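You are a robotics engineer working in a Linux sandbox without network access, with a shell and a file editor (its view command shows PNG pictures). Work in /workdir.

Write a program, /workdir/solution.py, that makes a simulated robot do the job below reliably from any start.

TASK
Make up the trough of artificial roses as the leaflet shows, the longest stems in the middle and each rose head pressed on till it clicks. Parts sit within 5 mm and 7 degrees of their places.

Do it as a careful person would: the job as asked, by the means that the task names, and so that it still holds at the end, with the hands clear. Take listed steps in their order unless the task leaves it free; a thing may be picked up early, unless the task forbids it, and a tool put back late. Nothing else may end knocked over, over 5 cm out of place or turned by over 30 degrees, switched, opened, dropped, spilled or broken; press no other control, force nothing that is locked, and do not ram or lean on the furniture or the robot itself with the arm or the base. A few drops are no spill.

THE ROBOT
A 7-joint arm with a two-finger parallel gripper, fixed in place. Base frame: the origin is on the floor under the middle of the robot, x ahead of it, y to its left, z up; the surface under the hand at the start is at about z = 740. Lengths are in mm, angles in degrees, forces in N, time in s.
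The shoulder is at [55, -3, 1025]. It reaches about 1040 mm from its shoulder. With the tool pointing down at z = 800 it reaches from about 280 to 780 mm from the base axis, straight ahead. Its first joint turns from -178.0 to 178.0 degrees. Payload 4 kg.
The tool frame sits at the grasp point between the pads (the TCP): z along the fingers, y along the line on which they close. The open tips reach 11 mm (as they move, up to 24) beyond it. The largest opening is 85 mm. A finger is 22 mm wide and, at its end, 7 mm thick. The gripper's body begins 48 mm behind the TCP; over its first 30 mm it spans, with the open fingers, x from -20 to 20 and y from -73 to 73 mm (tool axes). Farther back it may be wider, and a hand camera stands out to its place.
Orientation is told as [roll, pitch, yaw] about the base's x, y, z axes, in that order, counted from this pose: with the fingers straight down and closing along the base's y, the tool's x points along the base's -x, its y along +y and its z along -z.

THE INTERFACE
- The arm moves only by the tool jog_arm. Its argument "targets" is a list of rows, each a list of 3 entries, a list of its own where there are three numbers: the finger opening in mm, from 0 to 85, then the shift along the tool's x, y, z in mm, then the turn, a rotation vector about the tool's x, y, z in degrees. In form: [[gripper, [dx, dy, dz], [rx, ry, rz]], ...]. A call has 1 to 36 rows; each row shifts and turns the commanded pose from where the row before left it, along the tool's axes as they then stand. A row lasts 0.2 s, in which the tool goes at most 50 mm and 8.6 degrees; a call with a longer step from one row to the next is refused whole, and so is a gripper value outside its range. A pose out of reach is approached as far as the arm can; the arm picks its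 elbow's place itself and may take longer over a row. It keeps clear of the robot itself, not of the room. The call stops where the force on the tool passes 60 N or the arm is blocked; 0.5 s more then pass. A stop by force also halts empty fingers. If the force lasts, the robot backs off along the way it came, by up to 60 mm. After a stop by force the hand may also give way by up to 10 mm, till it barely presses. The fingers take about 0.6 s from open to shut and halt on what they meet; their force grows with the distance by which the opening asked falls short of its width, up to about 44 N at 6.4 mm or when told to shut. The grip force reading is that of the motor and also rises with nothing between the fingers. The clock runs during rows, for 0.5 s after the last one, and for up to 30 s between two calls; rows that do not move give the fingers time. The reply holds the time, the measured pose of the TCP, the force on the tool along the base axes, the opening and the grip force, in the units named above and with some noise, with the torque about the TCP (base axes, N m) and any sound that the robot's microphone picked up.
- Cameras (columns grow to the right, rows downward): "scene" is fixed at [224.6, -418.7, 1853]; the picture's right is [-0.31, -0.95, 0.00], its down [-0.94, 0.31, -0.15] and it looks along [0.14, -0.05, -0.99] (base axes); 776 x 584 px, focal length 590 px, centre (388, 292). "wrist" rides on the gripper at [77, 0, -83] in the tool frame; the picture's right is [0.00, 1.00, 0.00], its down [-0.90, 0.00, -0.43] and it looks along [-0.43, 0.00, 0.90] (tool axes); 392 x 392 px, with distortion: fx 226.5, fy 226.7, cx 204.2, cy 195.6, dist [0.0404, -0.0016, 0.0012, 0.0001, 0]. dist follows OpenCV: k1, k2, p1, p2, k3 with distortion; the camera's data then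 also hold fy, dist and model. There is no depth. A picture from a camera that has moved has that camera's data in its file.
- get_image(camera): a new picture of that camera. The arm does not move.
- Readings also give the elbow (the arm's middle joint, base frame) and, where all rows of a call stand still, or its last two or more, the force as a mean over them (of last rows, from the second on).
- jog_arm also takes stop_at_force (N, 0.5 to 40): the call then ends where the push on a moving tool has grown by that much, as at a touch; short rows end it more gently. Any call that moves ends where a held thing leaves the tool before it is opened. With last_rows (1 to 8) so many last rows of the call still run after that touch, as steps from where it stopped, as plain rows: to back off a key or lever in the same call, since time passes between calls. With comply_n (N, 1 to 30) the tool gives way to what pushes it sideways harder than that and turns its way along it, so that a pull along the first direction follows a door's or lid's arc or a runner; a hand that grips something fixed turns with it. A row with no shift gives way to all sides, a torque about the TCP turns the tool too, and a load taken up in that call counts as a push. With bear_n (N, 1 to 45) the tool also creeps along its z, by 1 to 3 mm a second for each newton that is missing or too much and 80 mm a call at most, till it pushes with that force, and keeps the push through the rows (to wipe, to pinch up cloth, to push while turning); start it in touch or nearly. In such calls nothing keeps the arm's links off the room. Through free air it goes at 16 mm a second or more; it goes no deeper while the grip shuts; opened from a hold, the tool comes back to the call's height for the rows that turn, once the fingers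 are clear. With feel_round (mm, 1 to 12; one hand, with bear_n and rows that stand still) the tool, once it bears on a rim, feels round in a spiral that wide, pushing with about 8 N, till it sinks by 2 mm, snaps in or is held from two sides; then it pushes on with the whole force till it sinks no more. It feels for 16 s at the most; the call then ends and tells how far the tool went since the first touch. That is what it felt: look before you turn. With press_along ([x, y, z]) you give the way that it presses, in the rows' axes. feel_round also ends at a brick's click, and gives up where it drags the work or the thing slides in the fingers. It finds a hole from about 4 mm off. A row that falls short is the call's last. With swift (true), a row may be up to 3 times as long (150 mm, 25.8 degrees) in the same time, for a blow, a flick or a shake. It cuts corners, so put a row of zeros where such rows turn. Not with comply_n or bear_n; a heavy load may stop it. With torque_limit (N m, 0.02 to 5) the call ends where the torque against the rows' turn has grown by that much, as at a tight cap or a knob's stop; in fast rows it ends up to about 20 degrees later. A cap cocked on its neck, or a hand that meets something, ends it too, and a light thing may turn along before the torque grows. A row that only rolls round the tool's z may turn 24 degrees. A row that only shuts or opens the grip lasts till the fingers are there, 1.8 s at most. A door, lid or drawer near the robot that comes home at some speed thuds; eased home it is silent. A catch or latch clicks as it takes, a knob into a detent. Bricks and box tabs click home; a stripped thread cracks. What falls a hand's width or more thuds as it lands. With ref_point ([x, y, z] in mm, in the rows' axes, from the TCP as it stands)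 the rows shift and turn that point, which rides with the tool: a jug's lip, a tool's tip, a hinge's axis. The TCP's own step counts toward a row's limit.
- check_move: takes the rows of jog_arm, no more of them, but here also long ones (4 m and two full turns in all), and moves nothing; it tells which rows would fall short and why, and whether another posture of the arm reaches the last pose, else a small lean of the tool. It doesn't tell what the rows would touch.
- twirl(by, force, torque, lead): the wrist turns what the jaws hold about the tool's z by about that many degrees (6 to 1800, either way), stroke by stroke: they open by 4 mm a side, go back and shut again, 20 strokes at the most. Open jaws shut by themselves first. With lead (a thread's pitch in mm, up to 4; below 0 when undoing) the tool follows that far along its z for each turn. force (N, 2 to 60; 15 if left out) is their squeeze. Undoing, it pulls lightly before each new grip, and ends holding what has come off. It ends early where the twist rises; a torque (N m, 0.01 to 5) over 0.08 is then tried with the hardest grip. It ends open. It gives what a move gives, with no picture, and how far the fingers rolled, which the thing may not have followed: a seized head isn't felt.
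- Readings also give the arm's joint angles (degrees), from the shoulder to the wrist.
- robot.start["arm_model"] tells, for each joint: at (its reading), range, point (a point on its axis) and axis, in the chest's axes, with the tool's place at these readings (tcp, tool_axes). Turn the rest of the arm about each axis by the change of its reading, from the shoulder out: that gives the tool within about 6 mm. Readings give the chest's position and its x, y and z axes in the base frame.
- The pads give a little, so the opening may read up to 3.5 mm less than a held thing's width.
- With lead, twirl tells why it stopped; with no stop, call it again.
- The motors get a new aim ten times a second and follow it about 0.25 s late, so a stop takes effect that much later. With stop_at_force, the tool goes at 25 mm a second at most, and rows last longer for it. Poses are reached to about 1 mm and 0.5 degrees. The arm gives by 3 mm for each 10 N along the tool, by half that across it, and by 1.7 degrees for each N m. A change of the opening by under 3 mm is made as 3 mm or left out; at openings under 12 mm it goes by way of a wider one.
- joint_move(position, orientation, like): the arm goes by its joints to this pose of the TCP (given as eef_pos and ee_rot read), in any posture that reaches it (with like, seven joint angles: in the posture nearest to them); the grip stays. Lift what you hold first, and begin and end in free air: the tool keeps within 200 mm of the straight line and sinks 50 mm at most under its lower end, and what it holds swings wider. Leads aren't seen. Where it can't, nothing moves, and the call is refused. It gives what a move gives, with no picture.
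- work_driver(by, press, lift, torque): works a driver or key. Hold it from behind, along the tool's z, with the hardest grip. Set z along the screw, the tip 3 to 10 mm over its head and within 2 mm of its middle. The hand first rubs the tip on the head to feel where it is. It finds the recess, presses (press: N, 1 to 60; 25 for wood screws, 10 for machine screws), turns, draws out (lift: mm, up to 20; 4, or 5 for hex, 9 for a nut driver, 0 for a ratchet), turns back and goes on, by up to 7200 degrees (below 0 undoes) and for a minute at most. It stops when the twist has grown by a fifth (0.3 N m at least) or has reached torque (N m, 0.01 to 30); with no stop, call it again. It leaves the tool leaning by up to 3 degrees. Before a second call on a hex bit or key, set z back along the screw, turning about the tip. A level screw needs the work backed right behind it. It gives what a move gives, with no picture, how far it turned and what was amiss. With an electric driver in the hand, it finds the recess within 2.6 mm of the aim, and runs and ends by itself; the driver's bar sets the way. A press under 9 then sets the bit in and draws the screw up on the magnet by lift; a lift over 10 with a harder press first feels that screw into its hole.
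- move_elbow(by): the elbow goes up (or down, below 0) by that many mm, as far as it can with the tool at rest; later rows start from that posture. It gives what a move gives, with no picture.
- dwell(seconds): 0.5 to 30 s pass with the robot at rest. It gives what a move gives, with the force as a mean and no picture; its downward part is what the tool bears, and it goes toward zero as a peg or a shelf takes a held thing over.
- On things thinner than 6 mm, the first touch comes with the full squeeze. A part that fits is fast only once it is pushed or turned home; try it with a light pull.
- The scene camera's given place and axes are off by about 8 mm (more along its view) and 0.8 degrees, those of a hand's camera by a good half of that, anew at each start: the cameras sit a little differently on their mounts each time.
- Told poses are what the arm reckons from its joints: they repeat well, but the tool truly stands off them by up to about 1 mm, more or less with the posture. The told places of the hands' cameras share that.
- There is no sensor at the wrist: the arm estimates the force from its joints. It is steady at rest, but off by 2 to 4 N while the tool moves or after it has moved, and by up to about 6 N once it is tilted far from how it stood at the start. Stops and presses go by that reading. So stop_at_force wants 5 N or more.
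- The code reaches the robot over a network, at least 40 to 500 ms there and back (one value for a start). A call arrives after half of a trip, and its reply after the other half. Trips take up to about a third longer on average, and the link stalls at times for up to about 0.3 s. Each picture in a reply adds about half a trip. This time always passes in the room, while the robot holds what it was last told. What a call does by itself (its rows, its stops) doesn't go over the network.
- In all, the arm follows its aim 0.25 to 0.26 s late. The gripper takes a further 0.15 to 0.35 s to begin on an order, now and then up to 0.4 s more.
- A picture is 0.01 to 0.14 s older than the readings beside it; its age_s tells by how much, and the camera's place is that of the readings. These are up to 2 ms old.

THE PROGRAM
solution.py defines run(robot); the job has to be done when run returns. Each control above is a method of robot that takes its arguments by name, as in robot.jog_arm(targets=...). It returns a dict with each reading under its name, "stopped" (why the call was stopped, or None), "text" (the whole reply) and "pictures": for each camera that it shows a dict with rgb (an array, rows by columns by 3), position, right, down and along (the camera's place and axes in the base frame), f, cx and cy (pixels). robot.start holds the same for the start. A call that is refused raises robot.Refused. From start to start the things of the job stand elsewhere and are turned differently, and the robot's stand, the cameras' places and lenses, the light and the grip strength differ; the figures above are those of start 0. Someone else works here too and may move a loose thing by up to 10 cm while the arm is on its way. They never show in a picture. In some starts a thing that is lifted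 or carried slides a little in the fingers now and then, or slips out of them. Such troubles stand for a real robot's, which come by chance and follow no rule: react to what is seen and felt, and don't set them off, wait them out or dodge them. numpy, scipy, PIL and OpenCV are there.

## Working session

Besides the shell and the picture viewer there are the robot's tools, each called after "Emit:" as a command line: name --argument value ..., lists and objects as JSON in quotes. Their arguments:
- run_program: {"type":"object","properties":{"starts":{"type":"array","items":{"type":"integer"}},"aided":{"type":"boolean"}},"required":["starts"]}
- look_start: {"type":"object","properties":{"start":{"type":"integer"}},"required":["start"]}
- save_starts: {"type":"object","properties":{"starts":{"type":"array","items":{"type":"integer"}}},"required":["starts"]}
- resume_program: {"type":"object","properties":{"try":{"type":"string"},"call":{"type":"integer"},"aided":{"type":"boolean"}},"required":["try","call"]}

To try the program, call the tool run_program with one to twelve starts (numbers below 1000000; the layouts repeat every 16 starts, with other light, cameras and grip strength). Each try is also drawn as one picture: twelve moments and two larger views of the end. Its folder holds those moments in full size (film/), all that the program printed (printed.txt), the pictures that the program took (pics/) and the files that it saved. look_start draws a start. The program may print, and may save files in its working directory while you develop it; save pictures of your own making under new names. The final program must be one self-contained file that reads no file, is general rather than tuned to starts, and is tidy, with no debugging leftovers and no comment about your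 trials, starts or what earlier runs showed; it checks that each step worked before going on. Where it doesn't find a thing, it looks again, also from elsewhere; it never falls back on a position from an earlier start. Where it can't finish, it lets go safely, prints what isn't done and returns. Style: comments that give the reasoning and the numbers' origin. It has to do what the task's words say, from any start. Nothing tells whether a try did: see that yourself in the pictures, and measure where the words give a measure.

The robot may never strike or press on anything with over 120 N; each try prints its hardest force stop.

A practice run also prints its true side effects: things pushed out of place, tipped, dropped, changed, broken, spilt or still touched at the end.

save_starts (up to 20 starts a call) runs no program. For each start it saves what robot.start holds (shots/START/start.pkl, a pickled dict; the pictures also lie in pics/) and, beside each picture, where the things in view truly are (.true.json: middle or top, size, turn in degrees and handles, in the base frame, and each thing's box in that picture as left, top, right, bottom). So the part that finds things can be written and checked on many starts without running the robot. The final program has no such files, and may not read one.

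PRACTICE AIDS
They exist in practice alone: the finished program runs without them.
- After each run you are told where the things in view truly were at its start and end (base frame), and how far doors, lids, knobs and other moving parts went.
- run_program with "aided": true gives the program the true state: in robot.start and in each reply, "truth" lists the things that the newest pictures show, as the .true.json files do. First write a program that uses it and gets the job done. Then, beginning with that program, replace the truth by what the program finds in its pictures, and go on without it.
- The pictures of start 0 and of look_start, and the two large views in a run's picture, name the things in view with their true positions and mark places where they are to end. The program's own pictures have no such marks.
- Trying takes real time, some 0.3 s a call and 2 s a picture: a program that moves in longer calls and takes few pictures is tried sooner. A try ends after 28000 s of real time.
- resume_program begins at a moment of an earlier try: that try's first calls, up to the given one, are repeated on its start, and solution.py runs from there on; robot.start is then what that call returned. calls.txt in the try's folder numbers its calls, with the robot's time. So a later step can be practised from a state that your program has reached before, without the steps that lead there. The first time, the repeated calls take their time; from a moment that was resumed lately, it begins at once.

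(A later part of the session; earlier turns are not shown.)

```bash
cd /workdir && cat dev/parts/30_view.py dev/parts/40_eye.py
```

```text
# ---------------------------------------------------------------------------------------------
# Pictures
# ---------------------------------------------------------------------------------------------
# Hue range, least and most saturation of each material, once the table top is balanced to grey.
COLOURS = {
    "pink": (-40, -8, 0.28, 1), "clay": (3, 20, 0.40, 1), "wood": (22, 42, 0.16, 0.55),
    "yellow": (35, 52, 0.50, 1), "olive": (76, 107, 0.28, 1), "leaf": (112, 155, 0.20, 1),
    "green": (62, 160, 0.18, 1), "any": (-60, 160, 0.14, 1),
}


def grown(mask, pixels):
    return cv2.dilate(np.uint8(mask), cv2.getStructuringElement(cv2.MORPH_ELLIPSE, (2 * pixels + 1,) * 2)) > 0


def camera_pose(picture):
    R = np.column_stack([picture["right"], picture["down"], picture["along"]])
    return Pose(picture["position"], Rotation.from_matrix(R).as_matrix())


def table_grey(rgb):
    """The colour of the table top: that of the brighter of the nearly colourless pixels."""
    smooth = cv2.GaussianBlur(rgb.astype(np.float32), (0, 0), 1)
    high, low = smooth.max(axis=2), smooth.min(axis=2)
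    plain = high - low < 0.3 * high
    return np.median(smooth[plain & (high >= np.percentile(high[plain], 80))], axis=0)


class View:
    """A picture with its camera. fix is the true camera's pose within the told one."""

    def __init__(self, picture, grey=None, fix=Pose(), opening=None):
        self.told, self.fix, self.opening = camera_pose(picture), fix, opening
        self.focal = np.array([picture["f"], picture.get("fy", picture["f"])])
        self.centre = np.array([picture["cx"], picture["cy"]])
        self.dist = np.array(picture.get("dist", np.zeros(5)), float)
        self.raw = picture["rgb"]
        self.screens = []                       # the shapes of what the hand held
        self.size = np.array(self.raw.shape[1::-1])
        self.balance(table_grey(self.raw) if grey is None else grey)

    def balance(self, grey):
        self.rgb = cv2.GaussianBlur((self.raw / grey).astype(np.float32), (0, 0), 0.7)
        self.masks = {}

    @property
    def pose(self):
        return self.told @ self.fix

    @property
    def greenness(self):
        """Green less red. It is linear in the colours, so blur does not shift its edges."""
        return self.rgb[..., 1] - self.rgb[..., 0]

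    def mask(self, colour):
        if colour in self.masks:
            return self.masks[colour]
        if colour == "moss":                    # a stem in front of wood looks olive too, but is narrow
            found = ndimage.binary_opening(self.mask("olive"), np.ones((9, 9)))
            found = grown(found, 3) & self.mask("green")
        elif colour == "stem":
            beside = grown(self.mask("moss"), 2) & grown(~self.mask("green"), 3)
            found = self.mask("green") & ~beside & (self.mask("leaf") | ~self.mask("moss"))
        else:
            hue, saturation, value = cv2.split(cv2.cvtColor(self.rgb, cv2.COLOR_RGB2HSV))
            low, high, least, most = COLOURS[colour]
            found = (((hue - low) % 360 <= high - low) & (saturation >= least) & (saturation <= most)
                     & (saturation * value > 0.03) & self.unmasked())
        self.masks[colour] = found
        return found

    def unmasked(self):
        """The pixels that the gripper does not cover."""
        if "hand" not in self.masks:
            covered = np.zeros(self.raw.shape[:2], np.uint8)
            if self.opening is not None:
                mount = NOMINAL_MOUNT @ self.fix
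                for part in gripper_outline(self.opening):
                    hull = cv2.convexHull(np.int32(self.pixels(mount.local(part)) + 0.5))
                    cv2.fillConvexPoly(covered, hull, 1)
            self.masks["hand"] = ~grown(covered, 2)
        return self.masks["hand"]

    def pixels(self, local):
        """Columns and rows of points given in the camera's frame; far off for those behind it."""
        x, y = np.moveaxis(np.clip(local[..., :2] / np.maximum(local[..., 2:], 1e-3), -3, 3), -1, 0)
        k1, k2, p1, p2, _ = self.dist
        r2 = x * x + y * y
        radial = 1 + np.minimum(r2, 3) * (k1 + k2 * np.minimum(r2, 3))
        bent = [x * radial + 2 * p1 * x * y + p2 * (r2 + 2 * x * x), y * radial + 2 * p2 * x * y + p1 * (r2 + 2 * y * y)]
        return np.stack(bent, axis=-1) * self.focal + self.centre

    def project(self, points):
        return self.pixels(self.pose.local(points))

    def rays(self, pixels):
        matrix = np.array([[self.focal[0], 0, self.centre[0]], [0, self.focal[1], self.centre[1]], [0, 0, 1]])
        flat = cv2.undistortPoints(np.vstack([pixels, self.centre])[:, None], matrix, self.dist)[:-1, 0]
        return unit(np.c_[flat, np.ones(len(flat))] @ self.pose.R.T)

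    def on_level(self, pixels, z):
        """Where the pixels' rays meet the height z."""
        rays, eye = self.rays(pixels), self.pose.p
        return eye + rays * ((z - eye[2]) / np.minimum(rays[:, 2], -0.02))[:, None]

    def scale(self, points):
        """Pixels for each mm at these points."""
        return self.focal[0] / np.maximum(self.pose.local(points)[..., 2], 1)

    def at(self, image, pixels, outside=0):
        """The image's values at the nearest pixels."""
        index = np.rint(pixels).astype(int)
        inside = np.all((index >= 2) & (index < self.size - 2), axis=-1)
        index = index * inside[..., None]
        return np.where(inside, image[index[..., 1], index[..., 0]], outside)

    def shows(self, pixels):
        return self.at(self.unmasked(), pixels, False)

    def sample(self, image, pixels):
        return ndimage.map_coordinates(image, [pixels[..., 1], pixels[..., 0]], order=1, mode="nearest")

    def normals(self, points, along, outward):
        """In the picture: the points, and unit normals of their edges that point outward."""
        here = self.project(points)
        normal = unit(self.project(points + 0.5 * along) - here)[:, ::-1] * [1, -1]
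        return here, normal * np.sign(np.sum(normal * (self.project(points + 0.5 * outward) - here), -1))[:, None]

    def steepest_fall(self, image, here, normal, reach, least):
        """Looks up to reach px either way along each normal for the place where the image falls most.

        Gives the offsets in px, NaN where there is no fall of at least least per px.
        """
        steps = np.arange(-reach - 1.5, reach + 1.51, 0.5)
        lines = here[:, None] + steps[:, None] * normal[:, None]
        beside = normal[:, None, ::-1] * [1, -1]
        profile = np.mean([self.sample(image, lines + k * beside) for k in (-1, 0, 1)], axis=0)
        fall = -ndimage.gaussian_filter1d(profile, 1.4, axis=1, order=1, mode="nearest") * 2
        best = 2 + np.argmax(fall[:, 2:-2] * (1 - 0.3 * (steps[2:-2] / reach) ** 2), axis=1)
        before, peak, after = (fall[np.arange(len(best)), best + k] for k in (-1, 0, 1))
        offset = steps[best] + 0.25 * np.clip((before - after) / np.minimum(before - 2 * peak + after, -1e-9), -2, 2)
        good = (peak > least) & (np.abs(offset) < reach) & self.shows(here + offset[:, None] * normal)
        return np.where(good, offset, np.nan)


NOMINAL_MOUNT = Pose((77, 0, -83.4), axes((-0.4305, 0, 0.9026), EY))


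def gripper_outline(opening):
    """Corner sets, in the tool frame, of convex parts that cover what the camera sees of the gripper."""
    half, tip = opening / 2, finger_tip(opening)

    def prism(width, profile):
        return np.array([(x, y, z) for x in (-width, width) for y, z in profile])

    parts = [prism(11, [(half, tip), (half + 7.5, tip), (half, tip - 38), (half + 7.5, tip - 38)]),
             prism(14, [(half + 7, tip - 8), (half + 20, tip - 35), (half + 7, tip - 38)]),
             prism(20, [(half + 1, tip - 40), (half + 14, tip - 37), (half + 34, tip - 48), (70, -75), (7, -77)])]
    return parts + [part * [1, -1, 1] for part in parts] + [prism(20, [(-30, -62), (30, -62), (-30, -75), (30, -75)])]


def edge_points(corners, spacing, margin=3):
    """Points round a flat convex polygon, with the edge's direction and the outward direction."""
    corners, rows = np.array(corners, float), []
    for a, b in zip(corners, np.roll(corners, -1, axis=0)):
        along, middle = unit(b - a), (a + b) / 2 - corners.mean(axis=0)
        for s in np.linspace(margin, norm(b - a) - margin, max(2, int(norm(b - a) / spacing))):
            rows.append([a + s * along, along, unit(middle - (middle @ along) * along)])
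    return np.moveaxis(np.array(rows), 1, 0)


def rectangle(x0, x1, y0, y1, z):
    return [(x0, y0, z), (x1, y0, z), (x1, y1, z), (x0, y1, z)]


def solve(residuals, x, give, scale):
    """Least squares in px that gives little weight to errors beyond scale.

    give tells how far from 0 each unknown may well be; that holds those that the pictures don't.
    """
    hold = 1 / np.square(give)
    for _ in range(5):
        errors = residuals(x)
        slopes = np.column_stack([(residuals(x + 0.01 * e) - errors) / 0.01 for e in np.eye(len(x))])
        weighed = slopes.T / (1 + (errors / scale) ** 2)
        x = x - np.linalg.solve(weighed @ slopes + np.diag(hold), weighed @ errors + hold * x)
    return x


class Edges:
    """Edge points of a model, matched with the edges in one picture."""

    def __init__(self, view, pose, image, outline, reach, least=0.012):
        points, along, outward = outline
        here, normal = view.normals(pose(points), along @ pose.R.T, outward @ pose.R.T)
        offset = view.steepest_fall(image, here, normal, reach, least)
        found = np.isfinite(offset)
        self.view, self.expected = view, np.count_nonzero(view.shows(here))
        self.points, self.normal = points[found], normal[found]
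        self.pixels = here[found] + offset[found, None] * self.normal

    def errors(self, pose):
        return np.sum((self.view.project(pose(self.points)) - self.pixels) * self.normal, axis=-1)


def agreement(edges, pose):
    """The share of the edge points in view that lie within 0.7 px of an edge in the picture."""
    close = sum(np.count_nonzero(np.abs(e.errors(pose)) < 0.7) for e in edges)
    return close / max(sum(e.expected for e in edges), 8)


def fit(thing, views, reaches, give, pivot=None):
    """Moves a thing so that its outline meets the pictures' edges; gives the agreement.

    give is along and about the axes of the pose pivot, which is the thing's own if left out.
    """
    pivot = pivot or thing.pose
    rest, x = pivot.inverse() @ thing.pose, np.zeros(6)
    for reach in reaches:
        edges = [e for view in views for e in thing.edges(view, reach)]
        x = solve(lambda x: np.concatenate([e.errors(pivot.nudged(x) @ rest) for e in edges]), x, give, reach / 4)
        thing.pose = pivot.nudged(x) @ rest
    return agreement(edges, thing.pose)


def grid(*ranges):
    return np.stack(np.meshgrid(*ranges, indexing="ij"), axis=-1).astype(float)


def hidden(points, eye, shapes):
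    """Which points the shapes hide from the eye."""
    sight = points[..., None, :] + unit(eye - points)[..., None, :] * np.arange(5, 150, 7)[:, None]
    return np.any([shape.distance(sight).min(axis=-1) < 1 for shape in shapes + [Slab(0)]], axis=0)


class Witnesses:
    """What several pictures say about where things of one colour are."""

    def __init__(self, views, colour):
        # A pixel says 1 on that colour, -1 on grey ground, and 0 on anything else, which may hide it.
        # A pixel of slack covers the arm's own error of about 1 mm.
        self.views, self.colour = views, colour
        self.maps = [np.where(grown(view.mask(colour), 1), 1, -np.int8(~grown(view.mask("any"), 1) & view.unmasked()))
                     .astype(np.int8) for view in views]

    def verdicts(self, points):
        return np.array([view.at(image, view.project(points)) for view, image in zip(self.views, self.maps)])

    def presence(self, points, least=2):
        """1 where enough pictures agree on something, -1 where any shows empty space, else 0."""
        verdicts = self.verdicts(points)
        return np.where((verdicts < 0).any(axis=0), -1, np.int8(np.sum(verdicts > 0, axis=0) >= least))

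    def support(self, points):
        """From -1 to 1: how well the points keep within that colour's exact outlines."""
        total, count = 0, 0
        for view in self.views:
            pixels = view.project(points)
            inside, other = view.at(view.mask(self.colour), pixels), view.at(view.mask("any"), pixels)
            total, count = total + np.where(inside, 1, np.where(other, 0, -1)) * view.shows(pixels), count + view.shows(pixels)
        return total / np.maximum(count, 2)

    def explain(self, centres, radii):
        """What these balls cover no longer speaks for anything else."""
        for view, image in zip(self.views, self.maps):
            covered = np.zeros(image.shape, np.uint8)
            for pixel, radius in zip(view.project(centres), radii * view.scale(centres)):
                cv2.circle(covered, np.int32(pixel + 0.5).tolist(), int(min(radius, 60) + 2.5), 1, -1)
            image[(covered > 0) & (image > 0)] = 0


def best_rectangle(image, size, ring, yaws):
    """Where in the image a rectangle's inside is highest over a ring round it: (score, cell, yaw)."""
    reach = int(np.hypot(*size) / 2 + ring) + 1
    cells, found = grid(*[np.arange(-reach, reach + 1)] * 2), []
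    for yaw in yaws:
        out = (np.abs(cells @ turn(UP, yaw)[:2, :2]) - np.array(size) / 2).max(axis=-1)
        inside, outside = (out <= 0) & (out > -4 * ring), (out > 0) & (out <= ring)
        score = cv2.filter2D(np.float32(image), -1, np.float32(inside / inside.sum() - outside / outside.sum()),
                             borderType=cv2.BORDER_CONSTANT)
        found.append((score.max(), np.unravel_index(score.argmax(), score.shape), yaw))
    return max(found)


# ---------------------------------------------------------------------------------------------
# The hand camera: where to look from, its calibration, and depth from three pictures
# ---------------------------------------------------------------------------------------------
def finger_outline(opening):
    """Edges of the open fingers in the tool frame, each directed from its light to its dark side."""
    half, tip = opening / 2, finger_tip(opening)
    lines = [((-11, 0, -6), (-11, 0, -33), EX, 12), ((-6, 0, -0.86), (5, 0, -0.86), -UP, 4),
             ((11, 1.35, -6), (11, 1.35, -35), -EY, 12), ((11, 6.48, -18), (11, 6.48, -35), EY, 8),
             ((9, 0, -1.92), (9, 1.5, -1.92), -UP, 2), ((11, 2.6, -38.39), (11, 5.4, -38.39), -UP, 3)]
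    rows = np.array([[point + (0, half, tip), unit(np.subtract(b, a)), dark]
                     for a, b, dark, count in lines for point in np.linspace(a, b, count)])
    return np.moveaxis(np.vstack([rows, rows * [1, -1, 1]]), 1, 0)


class Eye:
    """Takes pictures with the hand camera from places that the arm can safely reach."""

    def __init__(self, robot, arm):
        self.robot, self.arm = robot, arm
        self.grey, self.fix, self.last = None, Pose(), None

    def snap(self):
        view = View(self.robot.get_image(camera="wrist")["pictures"]["wrist"], self.grey, self.fix, self.arm.gap)
        # The picture tells where the tool has come to rest; the next moves count from there.
        view.tool = self.arm.aim = view.told @ NOMINAL_MOUNT.inverse()
        self.last = view
        return view

    def foresee(self, tool):
        """The last picture's camera, as it would stand with the tool at that pose."""
        view = copy.copy(self.last)
        view.told = tool @ NOMINAL_MOUNT
        return view

    def look(self, target, distance, tilts, shapes, earlier=(), axis=None, screens=(), roll=None, toward=None):
        """Takes a picture of the target points, from a direction unlike the earlier pictures'.

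        tilts are the angles from the vertical to choose from. For a long thing, give its axis:
        then only the direction round that counts. screens are shapes that could hide the target.
        roll (of the last joint) and toward (the direction to the camera) are wishes.
        """
        arm, target = self.arm, np.atleast_2d(target)
        middle = target.mean(axis=0)
        backs = unit(np.array([heading(a) * np.sin(np.radians(t)) + UP * np.cos(np.radians(t))
                               for t in tilts for a in range(0, 360, 20)]))
        across = (lambda v: unit(v)) if axis is None else (lambda v: unit(np.cross(v, axis)))
        worth = np.zeros(len(backs))
        for view in earlier:
            likeness = across(backs) @ across(view.pose.p - middle)
            worth += 1200 * (np.abs(likeness) if axis is not None else np.maximum(likeness, 0)) ** 4
        if axis is not None:
            worth += 500 * (backs @ axis) ** 2
        if screens:
            worth += 2500 * hidden(target, (middle + distance * backs)[:, None], screens).mean(axis=1)
        if toward is not None:
            worth += 25 * angle(backs, toward)
        # The fingers fill the picture's lower corners, so the target goes 4 to 20 degrees above its middle.
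        rays = [arm.mount.R @ (0, -np.sin(np.radians(a)), np.cos(np.radians(a))) for a in (4, 12, 20)]
        spins = Rotation.from_euler("z", range(0, 360, 20), degrees=True).as_matrix()
        turns = np.array([spin @ axes(ray, EX).T for ray in rays for spin in spins])
        R = np.concatenate([axes(-back, EX) @ turns for back in backs])
        for farther in (1, 1.25, 1.6, 2.1):
            p = np.repeat(middle + farther * distance * backs, len(turns), axis=0) - R @ arm.mount.p
            ease = arm.ease(p, R)
            cost = np.repeat(worth, len(turns)) + arm.effort(p, R) + 15 * np.maximum(15 - ease, 0)
            if roll is not None:
                cost += 10 * np.abs(arm.roll(p, R) - roll)
            order = [k for k in np.argsort(cost) if ease[k] > 2]
            for batch in (order[at:at + 40] for at in range(0, len(order), 40)):
                clear = arm.clearance(p[batch], R[batch], shapes, load=arm.load) > 22
                for k in np.array(batch)[clear][:1]:
                    if arm.travel(Pose(p[k], R[k]), shapes, must=False):
                        return self.snap()
        raise Setback("there is no place to look from")

    def around(self, count, target, distance, tilts, shapes, earlier=(), **wishes):
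        """The earlier pictures and count more."""
        views = list(earlier)
        for _ in range(count):
            views.append(self.look(target, distance, tilts, shapes, views, **wishes))
        return views

    def triple(self, target, distance, tilts, shapes, **wishes):
        """Three pictures for relief(), 45 mm apart; the steps lead back toward the robot."""
        views = [self.look(target, distance, tilts, shapes, **wishes)]
        start, inward = self.arm.aim, unit(level(self.arm.shoulder - self.arm.aim.p))
        for side in (45, -45):
            self.arm.line(start.shifted(turn(UP, side) @ inward * 45))
            views.append(self.snap())
        return views

    def calibrate(self, views, trough):
        """Finds how the camera truly sits; gives the agreement of the trough's edges.

        The trough's rim, seen with the hand turned different ways, must stay in one place, and
        the fingers must show where they are known to be.
        """
        self.grey = np.median([table_grey(view.raw) for view in views], axis=0)
        for view in views:
            view.balance(self.grey)
        hand = copy.copy(views[0])
        hand.told, hand.opening, hand.masks = NOMINAL_MOUNT, None, {}
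        fingers = np.mean([view.rgb.mean(axis=2) for view in views], axis=0)
        outline = finger_outline(views[0].opening)
        # The camera may sit 10 mm off, 20 px at the fingers: first try every shift, in steps of 1 mm.
        hand.fix, shifts = Pose(), grid(*[np.arange(-16, 17)] * 3).reshape(-1, 1, 3)
        normal = hand.normals(*outline)[1]
        pixels = hand.pixels(NOMINAL_MOUNT.local(outline[0]) - shifts)
        fall = hand.at(fingers, pixels - normal) - hand.at(fingers, pixels + normal)
        start, x = trough.pose, np.r_[shifts[np.clip(fall, -0.05, 0.05).sum(axis=1).argmax(), 0], np.zeros(9)]

        def adopt(x):
            self.fix, trough.pose = Pose().nudged(x[:6]), start.nudged(x[6:])
            for view in views + [hand]:
                view.fix = self.fix

        def residuals(x):
            adopt(x)
            return np.concatenate([e.errors(trough.pose) for e in rim] + [3 * own.errors(Pose())])

        for reach in (9, 7, 5, 4, 3, 3, 2, 2):
            adopt(x)
            rim = [e for view in views for e in trough.edges(view, reach)]
            own = Edges(hand, Pose(), fingers, outline, 2.5, 0.01)
            x = solve(residuals, x, (8, 8, 8, 1, 1, 1) + trough.GIVE, reach / 4)
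            for view in views:
                view.masks = {}
        adopt(x)
        self.arm.mount = NOMINAL_MOUNT @ self.fix
        return min(agreement(rim, trough.pose), agreement([own], Pose()))


def relief(views):
    """Points on patterned surfaces, and their colours' names, from three pictures taken close together.

    The other two are warped onto the first for one depth after another; a pixel's depth is the
    one at which its surroundings match both.
    """
    first = views[0]
    matrix = np.array([[first.focal[0], 0, first.centre[0]], [0, first.focal[1], first.centre[1]], [0, 0, 1]])
    images = [cv2.undistort(np.sqrt(view.rgb.mean(axis=2)), matrix, view.dist) for view in views]
    shown = [cv2.undistort(np.float32(view.unmasked()), matrix, view.dist) for view in views]

    def mean(image):
        return cv2.blur(image, (7, 7))

    def spread(image):
        return np.sqrt(np.maximum(mean(image * image) - mean(image) ** 2, 0) + 0.004 ** 2)

    nearness, scores = np.linspace(1 / 1200, 1 / 110, 100), []
    for w in nearness:
        matches = []
        for view, image, valid in list(zip(views, images, shown))[1:]:
            step = view.pose.inverse() @ first.pose
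            warp = matrix @ (step.R + np.outer(step.p, UP) * w) @ np.linalg.inv(matrix)
            image, valid = (cv2.warpPerspective(i, warp, tuple(first.size), flags=cv2.INTER_LINEAR | cv2.WARP_INVERSE_MAP)
                            for i in (image, valid))
            match = (mean(image * images[0]) - mean(image) * mean(images[0])) / (spread(image) * spread(images[0]))
            matches.append(np.where(mean(valid * shown[0]) > 0.999, match, 0))
        scores.append(np.minimum(*matches))
    scores = np.array(scores)
    best, top = scores.argmax(axis=0), scores.max(axis=0)
    rival = np.where(np.abs(np.arange(len(nearness))[:, None, None] - best) > 3, scores, -1).max(axis=0)
    depth = np.where((top > 0.8) & (top - rival > 0.08), best, -1).astype(np.int16)
    cv2.filterSpeckles(depth, -1, 80, 1)
    rows, columns = np.nonzero(depth > 0)
    local = np.c_[columns, rows, np.ones(len(rows))] @ np.linalg.inv(matrix).T / nearness[depth[rows, columns], None]
    names = ("green", "pink", "yellow", "clay", "wood")
    return first.pose(local), np.select([first.at(first.mask(n), first.pixels(local), False) for n in names], names, "white")
```

```bash
cd /workdir && cat dev/parts/50_things.py
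```

```text
# ---------------------------------------------------------------------------------------------
# The kit's parts: their measures, and how they are found in pictures
# ---------------------------------------------------------------------------------------------
def grip_at(point, spin, lean, beyond=0.0):
    """The tool's pose in a thing's frame, with the point between the fingers, beyond the TCP.

    The tool leans from the thing's z toward the side spin, and has the camera on that side.
    """
    side, cos, sin = heading(spin), np.cos(np.radians(lean)), np.sin(np.radians(lean))
    R = axes(-cos * UP - sin * side, cos * side - sin * UP)
    return Pose(point - beyond * R[:, 2], R)


class Trough:
    """Its pose is the middle of the rim, with x along it and y away from the robot."""

    LENGTH, WIDTH, HEIGHT, DEPTH = 324, 70, 46, 38
    BAYS = (-77.15, 77.15)                      # the bays' middles; each is 150.3 by 51.7
    GIVE = (20, 20, 10, 0.001, 0.001, 5)        # it stands level
    name = "trough"

    def __init__(self, pose):
        self.pose, self.screens = pose, []

    def shapes(self):
        return [Box(self.pose.shifted(-self.HEIGHT / 2 * UP), (self.LENGTH, self.WIDTH, self.HEIGHT))]

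    def edges(self, view, reach):
        """The rim is lighter in red than what lies beside it, inside and out."""
        outer = edge_points(rectangle(-162, 162, -35, 35, 0), 6)
        bays = [edge_points(rectangle(x - 75.15, x + 75.15, -25.85, 25.85, 0), 6) * [[[1]], [[1]], [[-1]]] for x in self.BAYS]
        outline = np.concatenate([outer] + bays, axis=1)
        points = self.pose(outline[0])
        here, normal = view.normals(points, outline[1] @ self.pose.R.T, outline[2] @ self.pose.R.T)
        # A wall that shows as a narrow strip would blur into the edge above it.
        wall = np.sum((view.project(points - self.DEPTH * UP) - here) * normal, axis=-1)
        keep = (wall < 0.3) | (wall > 5) | (reach > 4)
        # So would the two edges of the divider, 4 thick, into each other from far off.
        keep &= (np.abs(outline[0, :, 0]) > 3) | (view.scale(points) > 1)
        keep &= ~hidden(points, view.pose.p, view.screens + self.screens)
        return [Edges(view, self.pose, view.rgb[..., 0], outline[:, keep], reach, 0.02)]

    def landmarks(self, bay):
        return self.pose([(self.BAYS[bay] + x, y, 0) for x in (-80, 0, 80) for y in (-30, 30)])

    def way_in(self, bay, end):
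        """Poses that take a block into a bay, which leaves it under 1 mm of play, and down to the pose end.

        Tilted, it dips its lowest corner in, well clear of the walls, and draws that into the bay's
        corner by the divider. The trough is loose and gives way, which takes up 2 mm of error.
        It then comes just off the walls, which would hold it by friction, and levels out.
        """
        out = np.sign(self.BAYS[bay])
        rest = self.pose.inverse() @ end
        corner = rest.p - Block.SIZE / 2 * (out, 1, 1)
        # The corner's distances from the two walls, its height over the rim, and how much of the tilt is left.
        stages = [(3.5, 3.5, 6, 1), (3.5, 3.5, -4.5, 1), (-1.7, -1.4, -4.5, 1), (-0.8, -0.8, -4.5, 1),
                  (-0.8, -0.8, -5.5, 0), (-0.8, -0.8, corner[2], 0)]
        return [self.pose @ Pose((corner[0] + out * x, corner[1] + y, z)).nudged((0, 0, 0, 9 * tilt, -4.5 * out * tilt, 0))
                @ rest.shifted(-corner) for x, y, z, tilt in stages]

    def refine(self, views):
        return fit(self, views, (9, 6, 4, 3, 2), (10, 10, 0.3, 0.001, 0.001, 3))

    @classmethod
    def find(cls, view, rim):
        """The trough if the picture shows all of it, and the middle of what clay colour it shows."""
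        count, labels, stats, _ = cv2.connectedComponentsWithStats(np.uint8(view.mask("clay")))
        glimpse = None
        for k in sorted(range(1, count), key=lambda k: -stats[k, cv2.CC_STAT_AREA])[:5]:
            points = view.on_level(np.argwhere(labels == k)[:, ::-1], rim - cls.HEIGHT / 4)
            if len(points) < 150 or norm(level(np.median(points, axis=0))) > 1000:
                continue
            middle, sides, yaw = cv2.minAreaRect(np.float32(points[:, :2]))
            if abs(max(sides) - cls.LENGTH) < 35 and -15 < min(sides) - cls.WIDTH < 45:
                x = heading(yaw + 90 * (sides[1] > sides[0]))
                return cls(Pose((*middle, rim), axes(UP, x * np.sign(np.cross(x, (*middle, 0))[2])))), None
            if glimpse is None and min(sides) < 2 * cls.WIDTH:
                glimpse = np.array([*middle, rim])
        return None, glimpse


def find_board(views, ground):
    """The kit's board, 660 by 340 by 9: a dark rectangle on the light table, near the pose ground."""
    cells = ground(grid(np.arange(-600, 600, 4), np.arange(-400, 400, 4), [9]))[:, :, 0]
    looks = [view.at(np.where(view.unmasked() & ~grown(view.mask("any"), 1), view.rgb[..., 1], np.nan),
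                     view.project(cells), np.nan) for view in views]
    light = np.ma.median(np.ma.masked_invalid(looks), axis=0).filled(0.55)
    _, cell, yaw = best_rectangle(np.clip(0.55 - light, -0.15, 0.15), (165, 85), 3, np.arange(-30, 31, 1.0))
    return Box(Pose(cells[cell] - 4.5 * UP, ground.R @ turn(UP, yaw)), (660, 340, 9))


def find_racks(views, board):
    """The two wooden bars on the board, 28 by 200 by 28, in which the stems come."""
    cells = board.pose(grid(np.arange(-340, 340, 2), np.arange(-180, 180, 2), [4.5 + 28]))[:, :, 0]
    verdicts = Witnesses(views, "wood").verdicts(cells)
    wood, racks = np.where((verdicts < 0).any(axis=0), -1, (verdicts > 0).mean(axis=0)), []
    for _ in range(2):
        _, cell, _ = best_rectangle(wood, (15, 101), 5, [0])
        racks.append(Box(Pose(cells[cell] - 14 * UP, board.pose.R), (30, 202, 28)))
        wood[racks[-1].distance(cells) < 12] = -1
    return racks


class Block:
    """A moss block. Its pose is its middle, with x along it and z out of the face with the holes."""

    SIZE = np.array([149.0, 50.0, 50.0])
    HOLES, HOLE_DEPTH = (-51.0, 0.0, 51.0), 34
    GIVE = (20, 20, 20, 5, 5, 10)
    WIDTH, OPENINGS = 50, (72, 60)              # between the pads, and on the way there
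    LOOK = (250, (20, 35))                      # the distance and tilts from which it shows best
    name = "moss block"

    def __init__(self, pose):
        self.pose, self.screens = pose, []

    def shapes(self):
        return [Box(self.pose, self.SIZE)]

    def balls(self):
        """Balls that cover it, in its own frame."""
        places = grid(np.linspace(-68.5, 68.5, 10), (-19, 0, 19), (-19, 0, 19)).reshape(-1, 3)
        return np.c_[places, np.full(len(places), 6)]

    def edges(self, view, reach):
        """From far off, its outline in the colour mask; from close by, its faces' rims."""
        eye, half, rows = self.pose.local(view.pose.p), self.SIZE / 2, []
        faces = np.vstack([np.eye(3), -np.eye(3)])
        upper, fine = faces[np.argmax(faces @ self.pose.R[2])], reach <= 3
        for near, far in itertools.product(faces, faces):
            along = np.cross(near, far)
            if not along.any() or (eye - half * near) @ near <= 0:
                continue
            # Between two faces in view only the rim of the lit upper one shows well.
            if (eye - half * far) @ far > 0 and not (fine and np.array_equal(near, upper)):
                continue
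            end = half @ np.abs(along) - 3
            points = half * (near + far) + np.linspace(-end, end, int(end / 2.5))[:, None] * along
            # A face that shows as a narrow strip would blur its two edges together.
            here, normal = view.normals(self.pose(points), self.pose.R @ along, self.pose.R @ far)
            side, face = (np.sum((view.project(self.pose(points - 2 * half * way)) - here) * normal, axis=-1)
                          for way in (near, far))
            crisp = ((side < 0.3) | (side > 5) | (view.scale(self.pose(points)) > 2)) & (face < -5)
            rows += [[point, along, far] for point in points[crisp | (not fine)]]
        outline = np.moveaxis(np.reshape(rows, (-1, 3, 3)), 1, 0)
        outline = outline[:, ~hidden(self.pose(outline[0]), view.pose.p, view.screens + self.screens)]
        image = view.greenness.clip(0) if fine else np.float32(view.mask("moss"))
        return [Edges(view, self.pose, image, outline, reach, 0.006)]

    def landmarks(self):
        return self.pose([(x, 0, 25) for x in self.HOLES])

    def corners(self):
        return self.pose(rectangle(-74, 74, -25, 25, 25))

    tips = corners                              # what has to show well while it is held

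    def refine(self, views):
        return fit(self, views, (8, 6, 4, 3, 3, 2), self.GIVE)

    def grips(self):
        """Grips and their costs. The tips reach 17 down its sides; in a bay it stands 12 proud."""
        return [(grip_at((x, 0, 29), spin, lean), 0.5 * abs(x) + 1.5 * abs(lean))
                for x in (0, -15, 15, -30, 30, -50, 50) for spin in (0, 180) for lean in (0, -10, 10, -20, 20, -30)]

    def holds(self):
        """Grips that do for shifting it: aslant for more reach, or so shallow that they pass over the rim."""
        shallow = [(grip_at((x, 0, 25), spin, 0, finger_tip(self.WIDTH) - depth), 0.5 * abs(x) + 200 / depth)
                   for x in (0, -30, 30, -60, 60) for spin in (0, 180) for depth in (8, 3)]
        return shallow + [(grip.nudged((0, 0, 0, slant, 0, 0)), cost + 3 * abs(slant))
                          for grip, cost in self.grips() for slant in (0, -5, 5, -10, 10, -15, 15)]

    def lying(self):
        """Its axes when it lies by itself on a level top."""
        return axes(UP, self.pose.x)

    def face_holes(self, views):
        """Turns its frame about x so that z leaves the face that shows the three dark holes."""
        ring = np.array([11 * heading(a) for a in range(0, 360, 45)])
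        mouths = np.array([(x, 0, 25) for x in self.HOLES])
        scores = []
        for quarter in range(4):
            pose, dark = self.pose.nudged((0, 0, 0, 90 * quarter, 0, 0)), []
            for view in views:
                if angle(view.pose.p - pose(mouths[1]), pose.z) < 62:
                    inside, beside = view.project(pose(mouths)), view.project(pose(mouths[:, None] + ring))
                    ratio = view.sample(view.rgb[..., 1], inside) / np.median(view.sample(view.rgb[..., 1], beside), axis=1)
                    dark += list(1 - ratio[view.shows(inside)])
            # A face that no picture shows has them if no other does, most likely the lowest.
            scores.append(np.median(dark) if len(dark) > 1 else 0.12 - 0.02 * pose.z[2])
        self.pose = self.pose.nudged((0, 0, 0, 90 * np.argmax(scores), 0, 0))

    @classmethod
    def find(cls, views, ground, known):
        """The blocks near the pose ground that lie outside the known shapes."""
        cells = ground(grid(np.arange(-640, 640, 4), np.arange(-400, 500, 4), [45]))[:, :, 0]
        moss, blocks = Witnesses(views, "moss").presence(cells) > 0, []
        for _ in range(4):
            for shape in known + [block.shapes()[0] for block in blocks]:
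                moss &= shape.distance(cells) > 5
            score, cell, yaw = best_rectangle(moss, cls.SIZE[:2] / 4, 3, range(0, 180, 5))
            if score < 0.35:
                break
            block = cls(Pose(cells[cell] - 15 * UP, ground.R @ turn(UP, yaw)))
            block.screens = known
            moss &= block.shapes()[0].distance(cells) > 8
            fit(block, views, (12, 10, 8, 6, 4, 3), cls.GIVE)
            block.face_holes(views)
            if fit(block, views, (3, 3, 2), cls.GIVE) > 0.4 and all(norm(block.pose.p - other.pose.p) > 40 for other in blocks):
                blocks.append(block)
        return blocks


class Stem:
    """Its pose is its foot, with z along it and x toward one of the three leaves."""

    NAMES = {125: "short stem", 155: "medium stem", 185: "long stem"}
    RADIUS, PIN = 3.5, 10                       # the pin on top is 10 long and 4.4 thick
    WIDTH, OPENINGS = 7, (34, 22)
    LOOK = (270, (35, 48, 60))

    def __init__(self, pose, length):
        self.pose, self.length, self.screens = pose, length, []
        self.name = self.NAMES[length]

    @property
    def top(self):
        return self.pose((0, 0, self.length))

    @staticmethod
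    def rib(radius, spin):
        """A point on a leaf's middle rib: they leave the shaft 52 above the foot and end 23 out."""
        return radius * heading(spin) + (50 + 1.52 * radius) * UP

    def shapes(self):
        leaves = [Rod(self.pose(self.rib(8, a)), self.pose(self.rib(19, a)), 7) for a in (0, 120, 240)]
        return [Rod(self.pose((0, 0, self.RADIUS)), self.top - 2 * self.pose.z, self.RADIUS)] + leaves

    def balls(self):
        shaft = [(0, 0, z, self.RADIUS) for z in np.arange(self.RADIUS, self.length - 2, 7)]
        return np.array(shaft + [(*self.rib(r, a), 7) for r in (8, 13, 18) for a in (0, 120, 240)])

    def edges(self, view, reach):
        """Both sides of the bare shaft, and its two ends, where no other green lies behind them."""
        sight = unit(self.pose.local(view.pose.p) - self.length / 2 * UP)
        side = unit(np.cross(sight, UP))
        ahead = np.cross(side, sight)
        heights = np.r_[np.arange(5, 49, 4), np.arange(90, self.length - self.PIN - 1, 4)]
        rows = [[z * UP + s * self.RADIUS * side, UP, s * side] for z in heights for s in (-1, 1)]
        rows += [[2.7 * (UP - ahead), side, -ahead], [(self.length - 2.4) * UP + 2 * ahead, side, ahead]] * 3
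        outline = np.moveaxis(np.array(rows), 1, 0)
        points = self.pose(outline[0])
        here, normal = view.normals(points, outline[1] @ self.pose.R.T, outline[2] @ self.pose.R.T)
        bare = ~view.at(view.mask("green"), here + (reach + 2) * normal, True)
        bare &= ~hidden(points, view.pose.p, view.screens + self.screens + self.shapes()[1:])
        return [Edges(view, self.pose, view.greenness, outline[:, bare], reach, 0.006)]

    @classmethod
    def along(cls, witnesses, line, hole_floor):
        """The stem that best explains the pictures along the z of the pose line, and its score in mm.

        The shaft counts by its length where it is seen, and against where it is not. The leaves
        tell which end is the foot. An upright stem has its foot hidden, at hole_floor(place).
        """
        heights, spins = np.arange(-240, 241, 2.0), np.arange(0, 120, 8)
        blade = np.array([cls.rib(r, 0) + w * half * EY for r, half in ((6, 6), (10, 9), (14, 9), (18, 6), (22, 1))
                          for w in (-1, 0, 1)])
        blades = np.array([np.vstack([blade @ turn(UP, spin + a).T for a in (0, 120, 240)]) for spin in spins])
        places = line(heights[:, None] * UP)
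        shaft = np.r_[0, np.cumsum(2 * witnesses.presence(places) - 0.2)]
        guesses = []
        for way, length in itertools.product((1, -1), cls.NAMES):
            scores = way * (shaft[np.clip(np.arange(len(heights)) + way * (length // 2), 0, len(heights))] - shaft[:-1])
            if abs(line.z[2]) > 0.9:
                scores -= 500 * ((way * line.z[2] < 0) | (np.abs(places[:, 2] - hole_floor(line.p)) > 2))
            guesses += [(scores[k], line.nudged((0, 0, heights[k], 90 - 90 * way, 0, 0)), length)
                        for k in np.argsort(-scores)[:12]]
        best = (None, -np.inf)
        for score, pose, length in guesses:
            if score > max(guess[0] for guess in guesses) - 40:
                leaves = 80 * witnesses.support(pose(blades)).mean(axis=1) - 40
                if score + leaves.max() > best[1]:
                    best = (cls(pose @ Pose(R=turn(UP, spins[leaves.argmax()])), length), score + leaves.max())
        if abs(line.z[2]) > 0.9:
            best[0].pose.p[2] = hole_floor(line.p)
        return best

    def landmarks(self):
        return self.pose([(0, 0, z) for z in (40, 100, self.length - 5)])

    def tips(self):
        return self.pose([(x, y, 0) for x, y in ((-6, 0), (6, 0), (0, -6), (0, 6))])

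    def grips(self):
        """Grips on the bare shaft over the leaves, and their costs."""
        if self.pose.z[2] > 0.9:
            # A slight lean lets the camera see the foot past the leaves.
            return [(grip_at((0, 0, self.length - 14), spin, lean), abs(lean - 15))
                    for spin in range(0, 360, 15) for lean in (0, 15, 30)]
        # A lying stem is met halfway: the tool leans as much now as it will when the stem stands.
        grips = [(grip, cost + 0.6 * abs(angle(grip.z, -UP) - 45))
                 for grip, cost in self._across(np.arange(self.length - 14, 95, -10), (32, 45, 58, 70))]
        # The foot has to show in the picture, which reaches 41 degrees from its middle.
        return [(grip, cost) for grip, cost in grips if angle(-(grip @ NOMINAL_MOUNT).p, (grip @ NOMINAL_MOUNT).z) < 36]

    def holds(self):
        """Grips that do for shifting it: under the leaves too, and with the camera at either side."""
        grips = self._across(np.r_[24, 37, np.arange(self.length - 14, 95, -20)], (55, 72, 90, 108, 125))
        return [(grip.nudged((0, 0, 0, 0, 0, flip)), cost + 0.3 * angle(self.pose.R @ grip.z, -UP))
                for grip, cost in grips for flip in (0, 180)]

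    def _across(self, heights, leans):
        """Grips from its upper side, with the tips that much deeper than its axis; deeper is safer."""
        upper = np.degrees(np.arctan2(*self.pose.R[2, 1::-1]))
        return [(grip_at((0, 0, height), upper + roll, lean, finger_tip(self.WIDTH) - depth), 0.5 * abs(roll) + 4 * (13 - depth))
                for height in heights for lean in leans for roll in (0, -14, 14, -28, 28) for depth in (13, 9, 5)]

    def lying(self):
        """Its axes when it lies on two leaves and an end: the foot, or for a long stem the heavier top."""
        upper = max((heading(a) for a in (0, 120, 240)), key=lambda leaf: self.pose.R[2] @ leaf)
        z = unit(level(self.pose.z)) + (-0.19 if self.length > 160 else 0.15) * UP
        return axes(z, UP) @ axes(UP, upper).T

    def refine(self, views, reaches=(6, 4, 3, 2, 2)):
        """Fits it to the pictures; an upright one keeps its height, which its hole gives."""
        return fit(self, views, reaches, (8, 8, 0.3 if self.pose.z[2] > 0.9 else 8, 6, 6, 0.001))

    @staticmethod
    def traces(witnesses, table, solids):
        """Points outside the solids at which the pictures agree on a stem's green."""
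        points = []
        for view in witnesses.views:
            rays = view.rays(np.argwhere(view.mask("stem"))[::2, ::-1])
            tried = (view.pose.p + rays[:, None] * np.arange(90, 750, 2.5)[:, None]).reshape(-1, 3)
            tried = tried[(tried[:, 2] > table - 5) & (tried[:, 2] < table + 240)]
            points.append(tried[witnesses.presence(tried) > 0])
        points = 2.0 * np.unique(np.rint(np.vstack(points) / 2), axis=0)
        return points[distance(solids, points) > 5]

    @classmethod
    def find(cls, views, table, hole_floor, solids, known, rng):
        """The stems other than the known ones, and green points left over; solids are the other things."""
        witnesses = Witnesses(views, "stem")
        points = cls.traces(witnesses, table, solids)
        stems, misses = list(known), 0
        while misses < 5:
            for stem in stems:
                witnesses.explain(stem.pose(stem.balls()[:, :3]), 1.3 * stem.balls()[:, 3])
            points = points[witnesses.presence(points, 3) > 0]
            if len(points) < 20:
                break
            line = first = longest_line(points, rng)
            for reaches in ((5, 4, 3), (3, 2)):
                stem, score = cls.along(witnesses, line, hole_floor)
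                stem.screens = solids + shapes_of(stems)
                agreed = stem.refine(views, reaches)
                line = stem.pose.nudged((0, 0, stem.length / 2, 0, 0, 0))
            if score > 0.45 * stem.length and agreed > 0.55:
                stems.append(stem)
            else:
                misses += 1
                points = points[Rod(first((0, 0, -90)), first((0, 0, 90)), 3).distance(points) > 0]
        return stems[len(known):], points


def longest_line(points, rng):
    """A pose whose z runs through the points for as long as can be, with its origin amid them."""
    best = (0, Pose(points[0]))
    sample = points[rng.permutation(len(points))[:2500]]
    for a in sample[rng.integers(len(sample), size=60)]:
        near = sample[norm(sample - a) < 190] - a
        ends = near[norm(near) > 45]
        if len(ends) == 0:
            continue
        ways = unit(ends[rng.integers(len(ends), size=40)])
        along = ways @ near.T
        on_line = np.sum(near ** 2, axis=1) - along ** 2 < 3 ** 2
        filled = np.zeros((len(ways), 80), bool)
        filled[np.nonzero(on_line)[0], np.int32(along[on_line] / 5 + 40)] = True
        # The best unbroken stretch: a gap takes twice its length off.
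        total = np.cumsum(np.where(filled, 1, -2), axis=1)
        stretch = (total - np.minimum.accumulate(total, axis=1)).max(axis=1)
        k = stretch.argmax()
        if stretch[k] > best[0]:
            best = (stretch[k], Pose(a + np.median(along[k, on_line[k]]) * ways[k], axes(ways[k], UP)))
    return best[1]


class Head:
    """A rose head. Its pose is the mouth of its socket, with z toward the bloom."""

    HEIGHT, WIDTH, OPENINGS = 44, 44, (62, 54)
    LOOK = (230, (56, 64))
    SOCKET = 11                                 # how much of a stem it takes in
    PEG = 16                                    # how high over the board it comes, on a peg 14 thick

    def __init__(self, pose, colour):
        self.pose, self.colour, self.screens = pose, colour, []
        self.name, self.on_peg = f"{colour} rose head", True

    def shapes(self):
        return [Drum(self.pose, 15, self.HEIGHT, self.WIDTH / 2 + 0.5), Drum(self.pose, 0, 15, 7)]

    def balls(self):
        bloom = [(*(14 * heading(a) + z * UP), 8.5) for a in range(0, 360, 30) for z in (24, 36)]
        return np.array(bloom + [(0, 0, 6, 6.5), (0, 0, 16, 9), (0, 0, 35, 9)])

    def edges(self, view, reach):
        """The outline of the green calyx and of the peg under it: both have less blue than the board."""
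        sight = unit(self.pose.local(view.pose.p))
        side = unit(np.cross(sight, UP))
        # The bloom hides what lies above the line that grazes it, 21 out and 24 up.
        highest = min(10, 22 - 21 * sight[2] / max(norm(level(sight)), 0.01))
        rows = [[z * UP + s * (7 if z < 0 else 6 + 0.06 * z) * side, UP, s * side]
                for z in np.arange(-14 if self.on_peg else 1, highest, 2) for s in (-1, 1) if z != 0]
        if not self.on_peg:
            rim = [turn(UP, a) @ unit(level(sight)) * np.sign(sight[2]) for a in range(-45, 46, 15)]
            rows += [[6 * out, np.cross(UP, out), out - UP] for out in rim]
        outline = np.moveaxis(np.reshape(rows, (-1, 3, 3)), 1, 0)
        points = self.pose(outline[0])
        here, normal = view.normals(points, outline[1] @ self.pose.R.T, outline[2] @ self.pose.R.T)
        bare = ~view.at(view.mask("any"), here + (reach + 3) * normal, True)
        bare &= ~hidden(points, view.pose.p, view.screens + self.screens)
        return [Edges(view, self.pose, view.rgb[..., 1] - view.rgb[..., 2], outline[:, bare], reach, 0.006)]

    def landmarks(self):
        return self.pose([(0, 0, z) for z in (-12, -4, 4)])

    def tips(self):
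        return self.pose([(x, y, 0) for x, y in ((-9, 0), (9, 0), (0, -9), (0, 9))])

    def refine(self, views):
        return fit(self, views, (8, 6, 4, 3, 2), (8, 8, 0.001, 0.001, 0.001, 0.001))

    def grips(self):
        """Grips and their costs. The lean lets the camera see the calyx under the bloom."""
        return [(grip_at((0, 0, 32), spin, lean, 5), abs(lean - 25)) for spin in range(0, 360, 15) for lean in (18, 25)]

    @classmethod
    def find(cls, points, colours, board_top):
        """Heads among relief points that nothing else explains: lumps of their size that stand alone."""
        heads, left = [], np.ones(len(points), bool)
        cells = np.unique(np.rint(points / 4), axis=0, return_index=True)[1]
        while left[cells].any():
            spots = points[cells[left[cells]]]
            crowd = cKDTree(spots).query_ball_point(spots, 26, return_length=True)
            if crowd.max() < 45:
                break
            middle = spots[crowd.argmax()]
            for _ in range(4):
                lump = spots[norm(spots - middle) < 34]
                middle = np.r_[cv2.minEnclosingCircle(np.float32(lump[:, :2]))[0], np.median(lump[:, 2])]
            apart = norm(level(points - middle))
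            inside = (apart < 20) & (np.abs(points[:, 2] - middle[2]) < 25)
            left &= (apart > 34) & (norm(points - spots[crowd.argmax()]) > 5)
            if inside.sum() > 20 and np.count_nonzero(np.abs(apart[cells] - 40) < 6) < 0.25 * len(lump):
                colour = next((c for c in ("pink", "yellow") if np.mean(colours[inside] == c) > 0.3), "white")
                heads.append(cls(Pose((*middle[:2], board_top + cls.PEG)), colour))
        return heads
```

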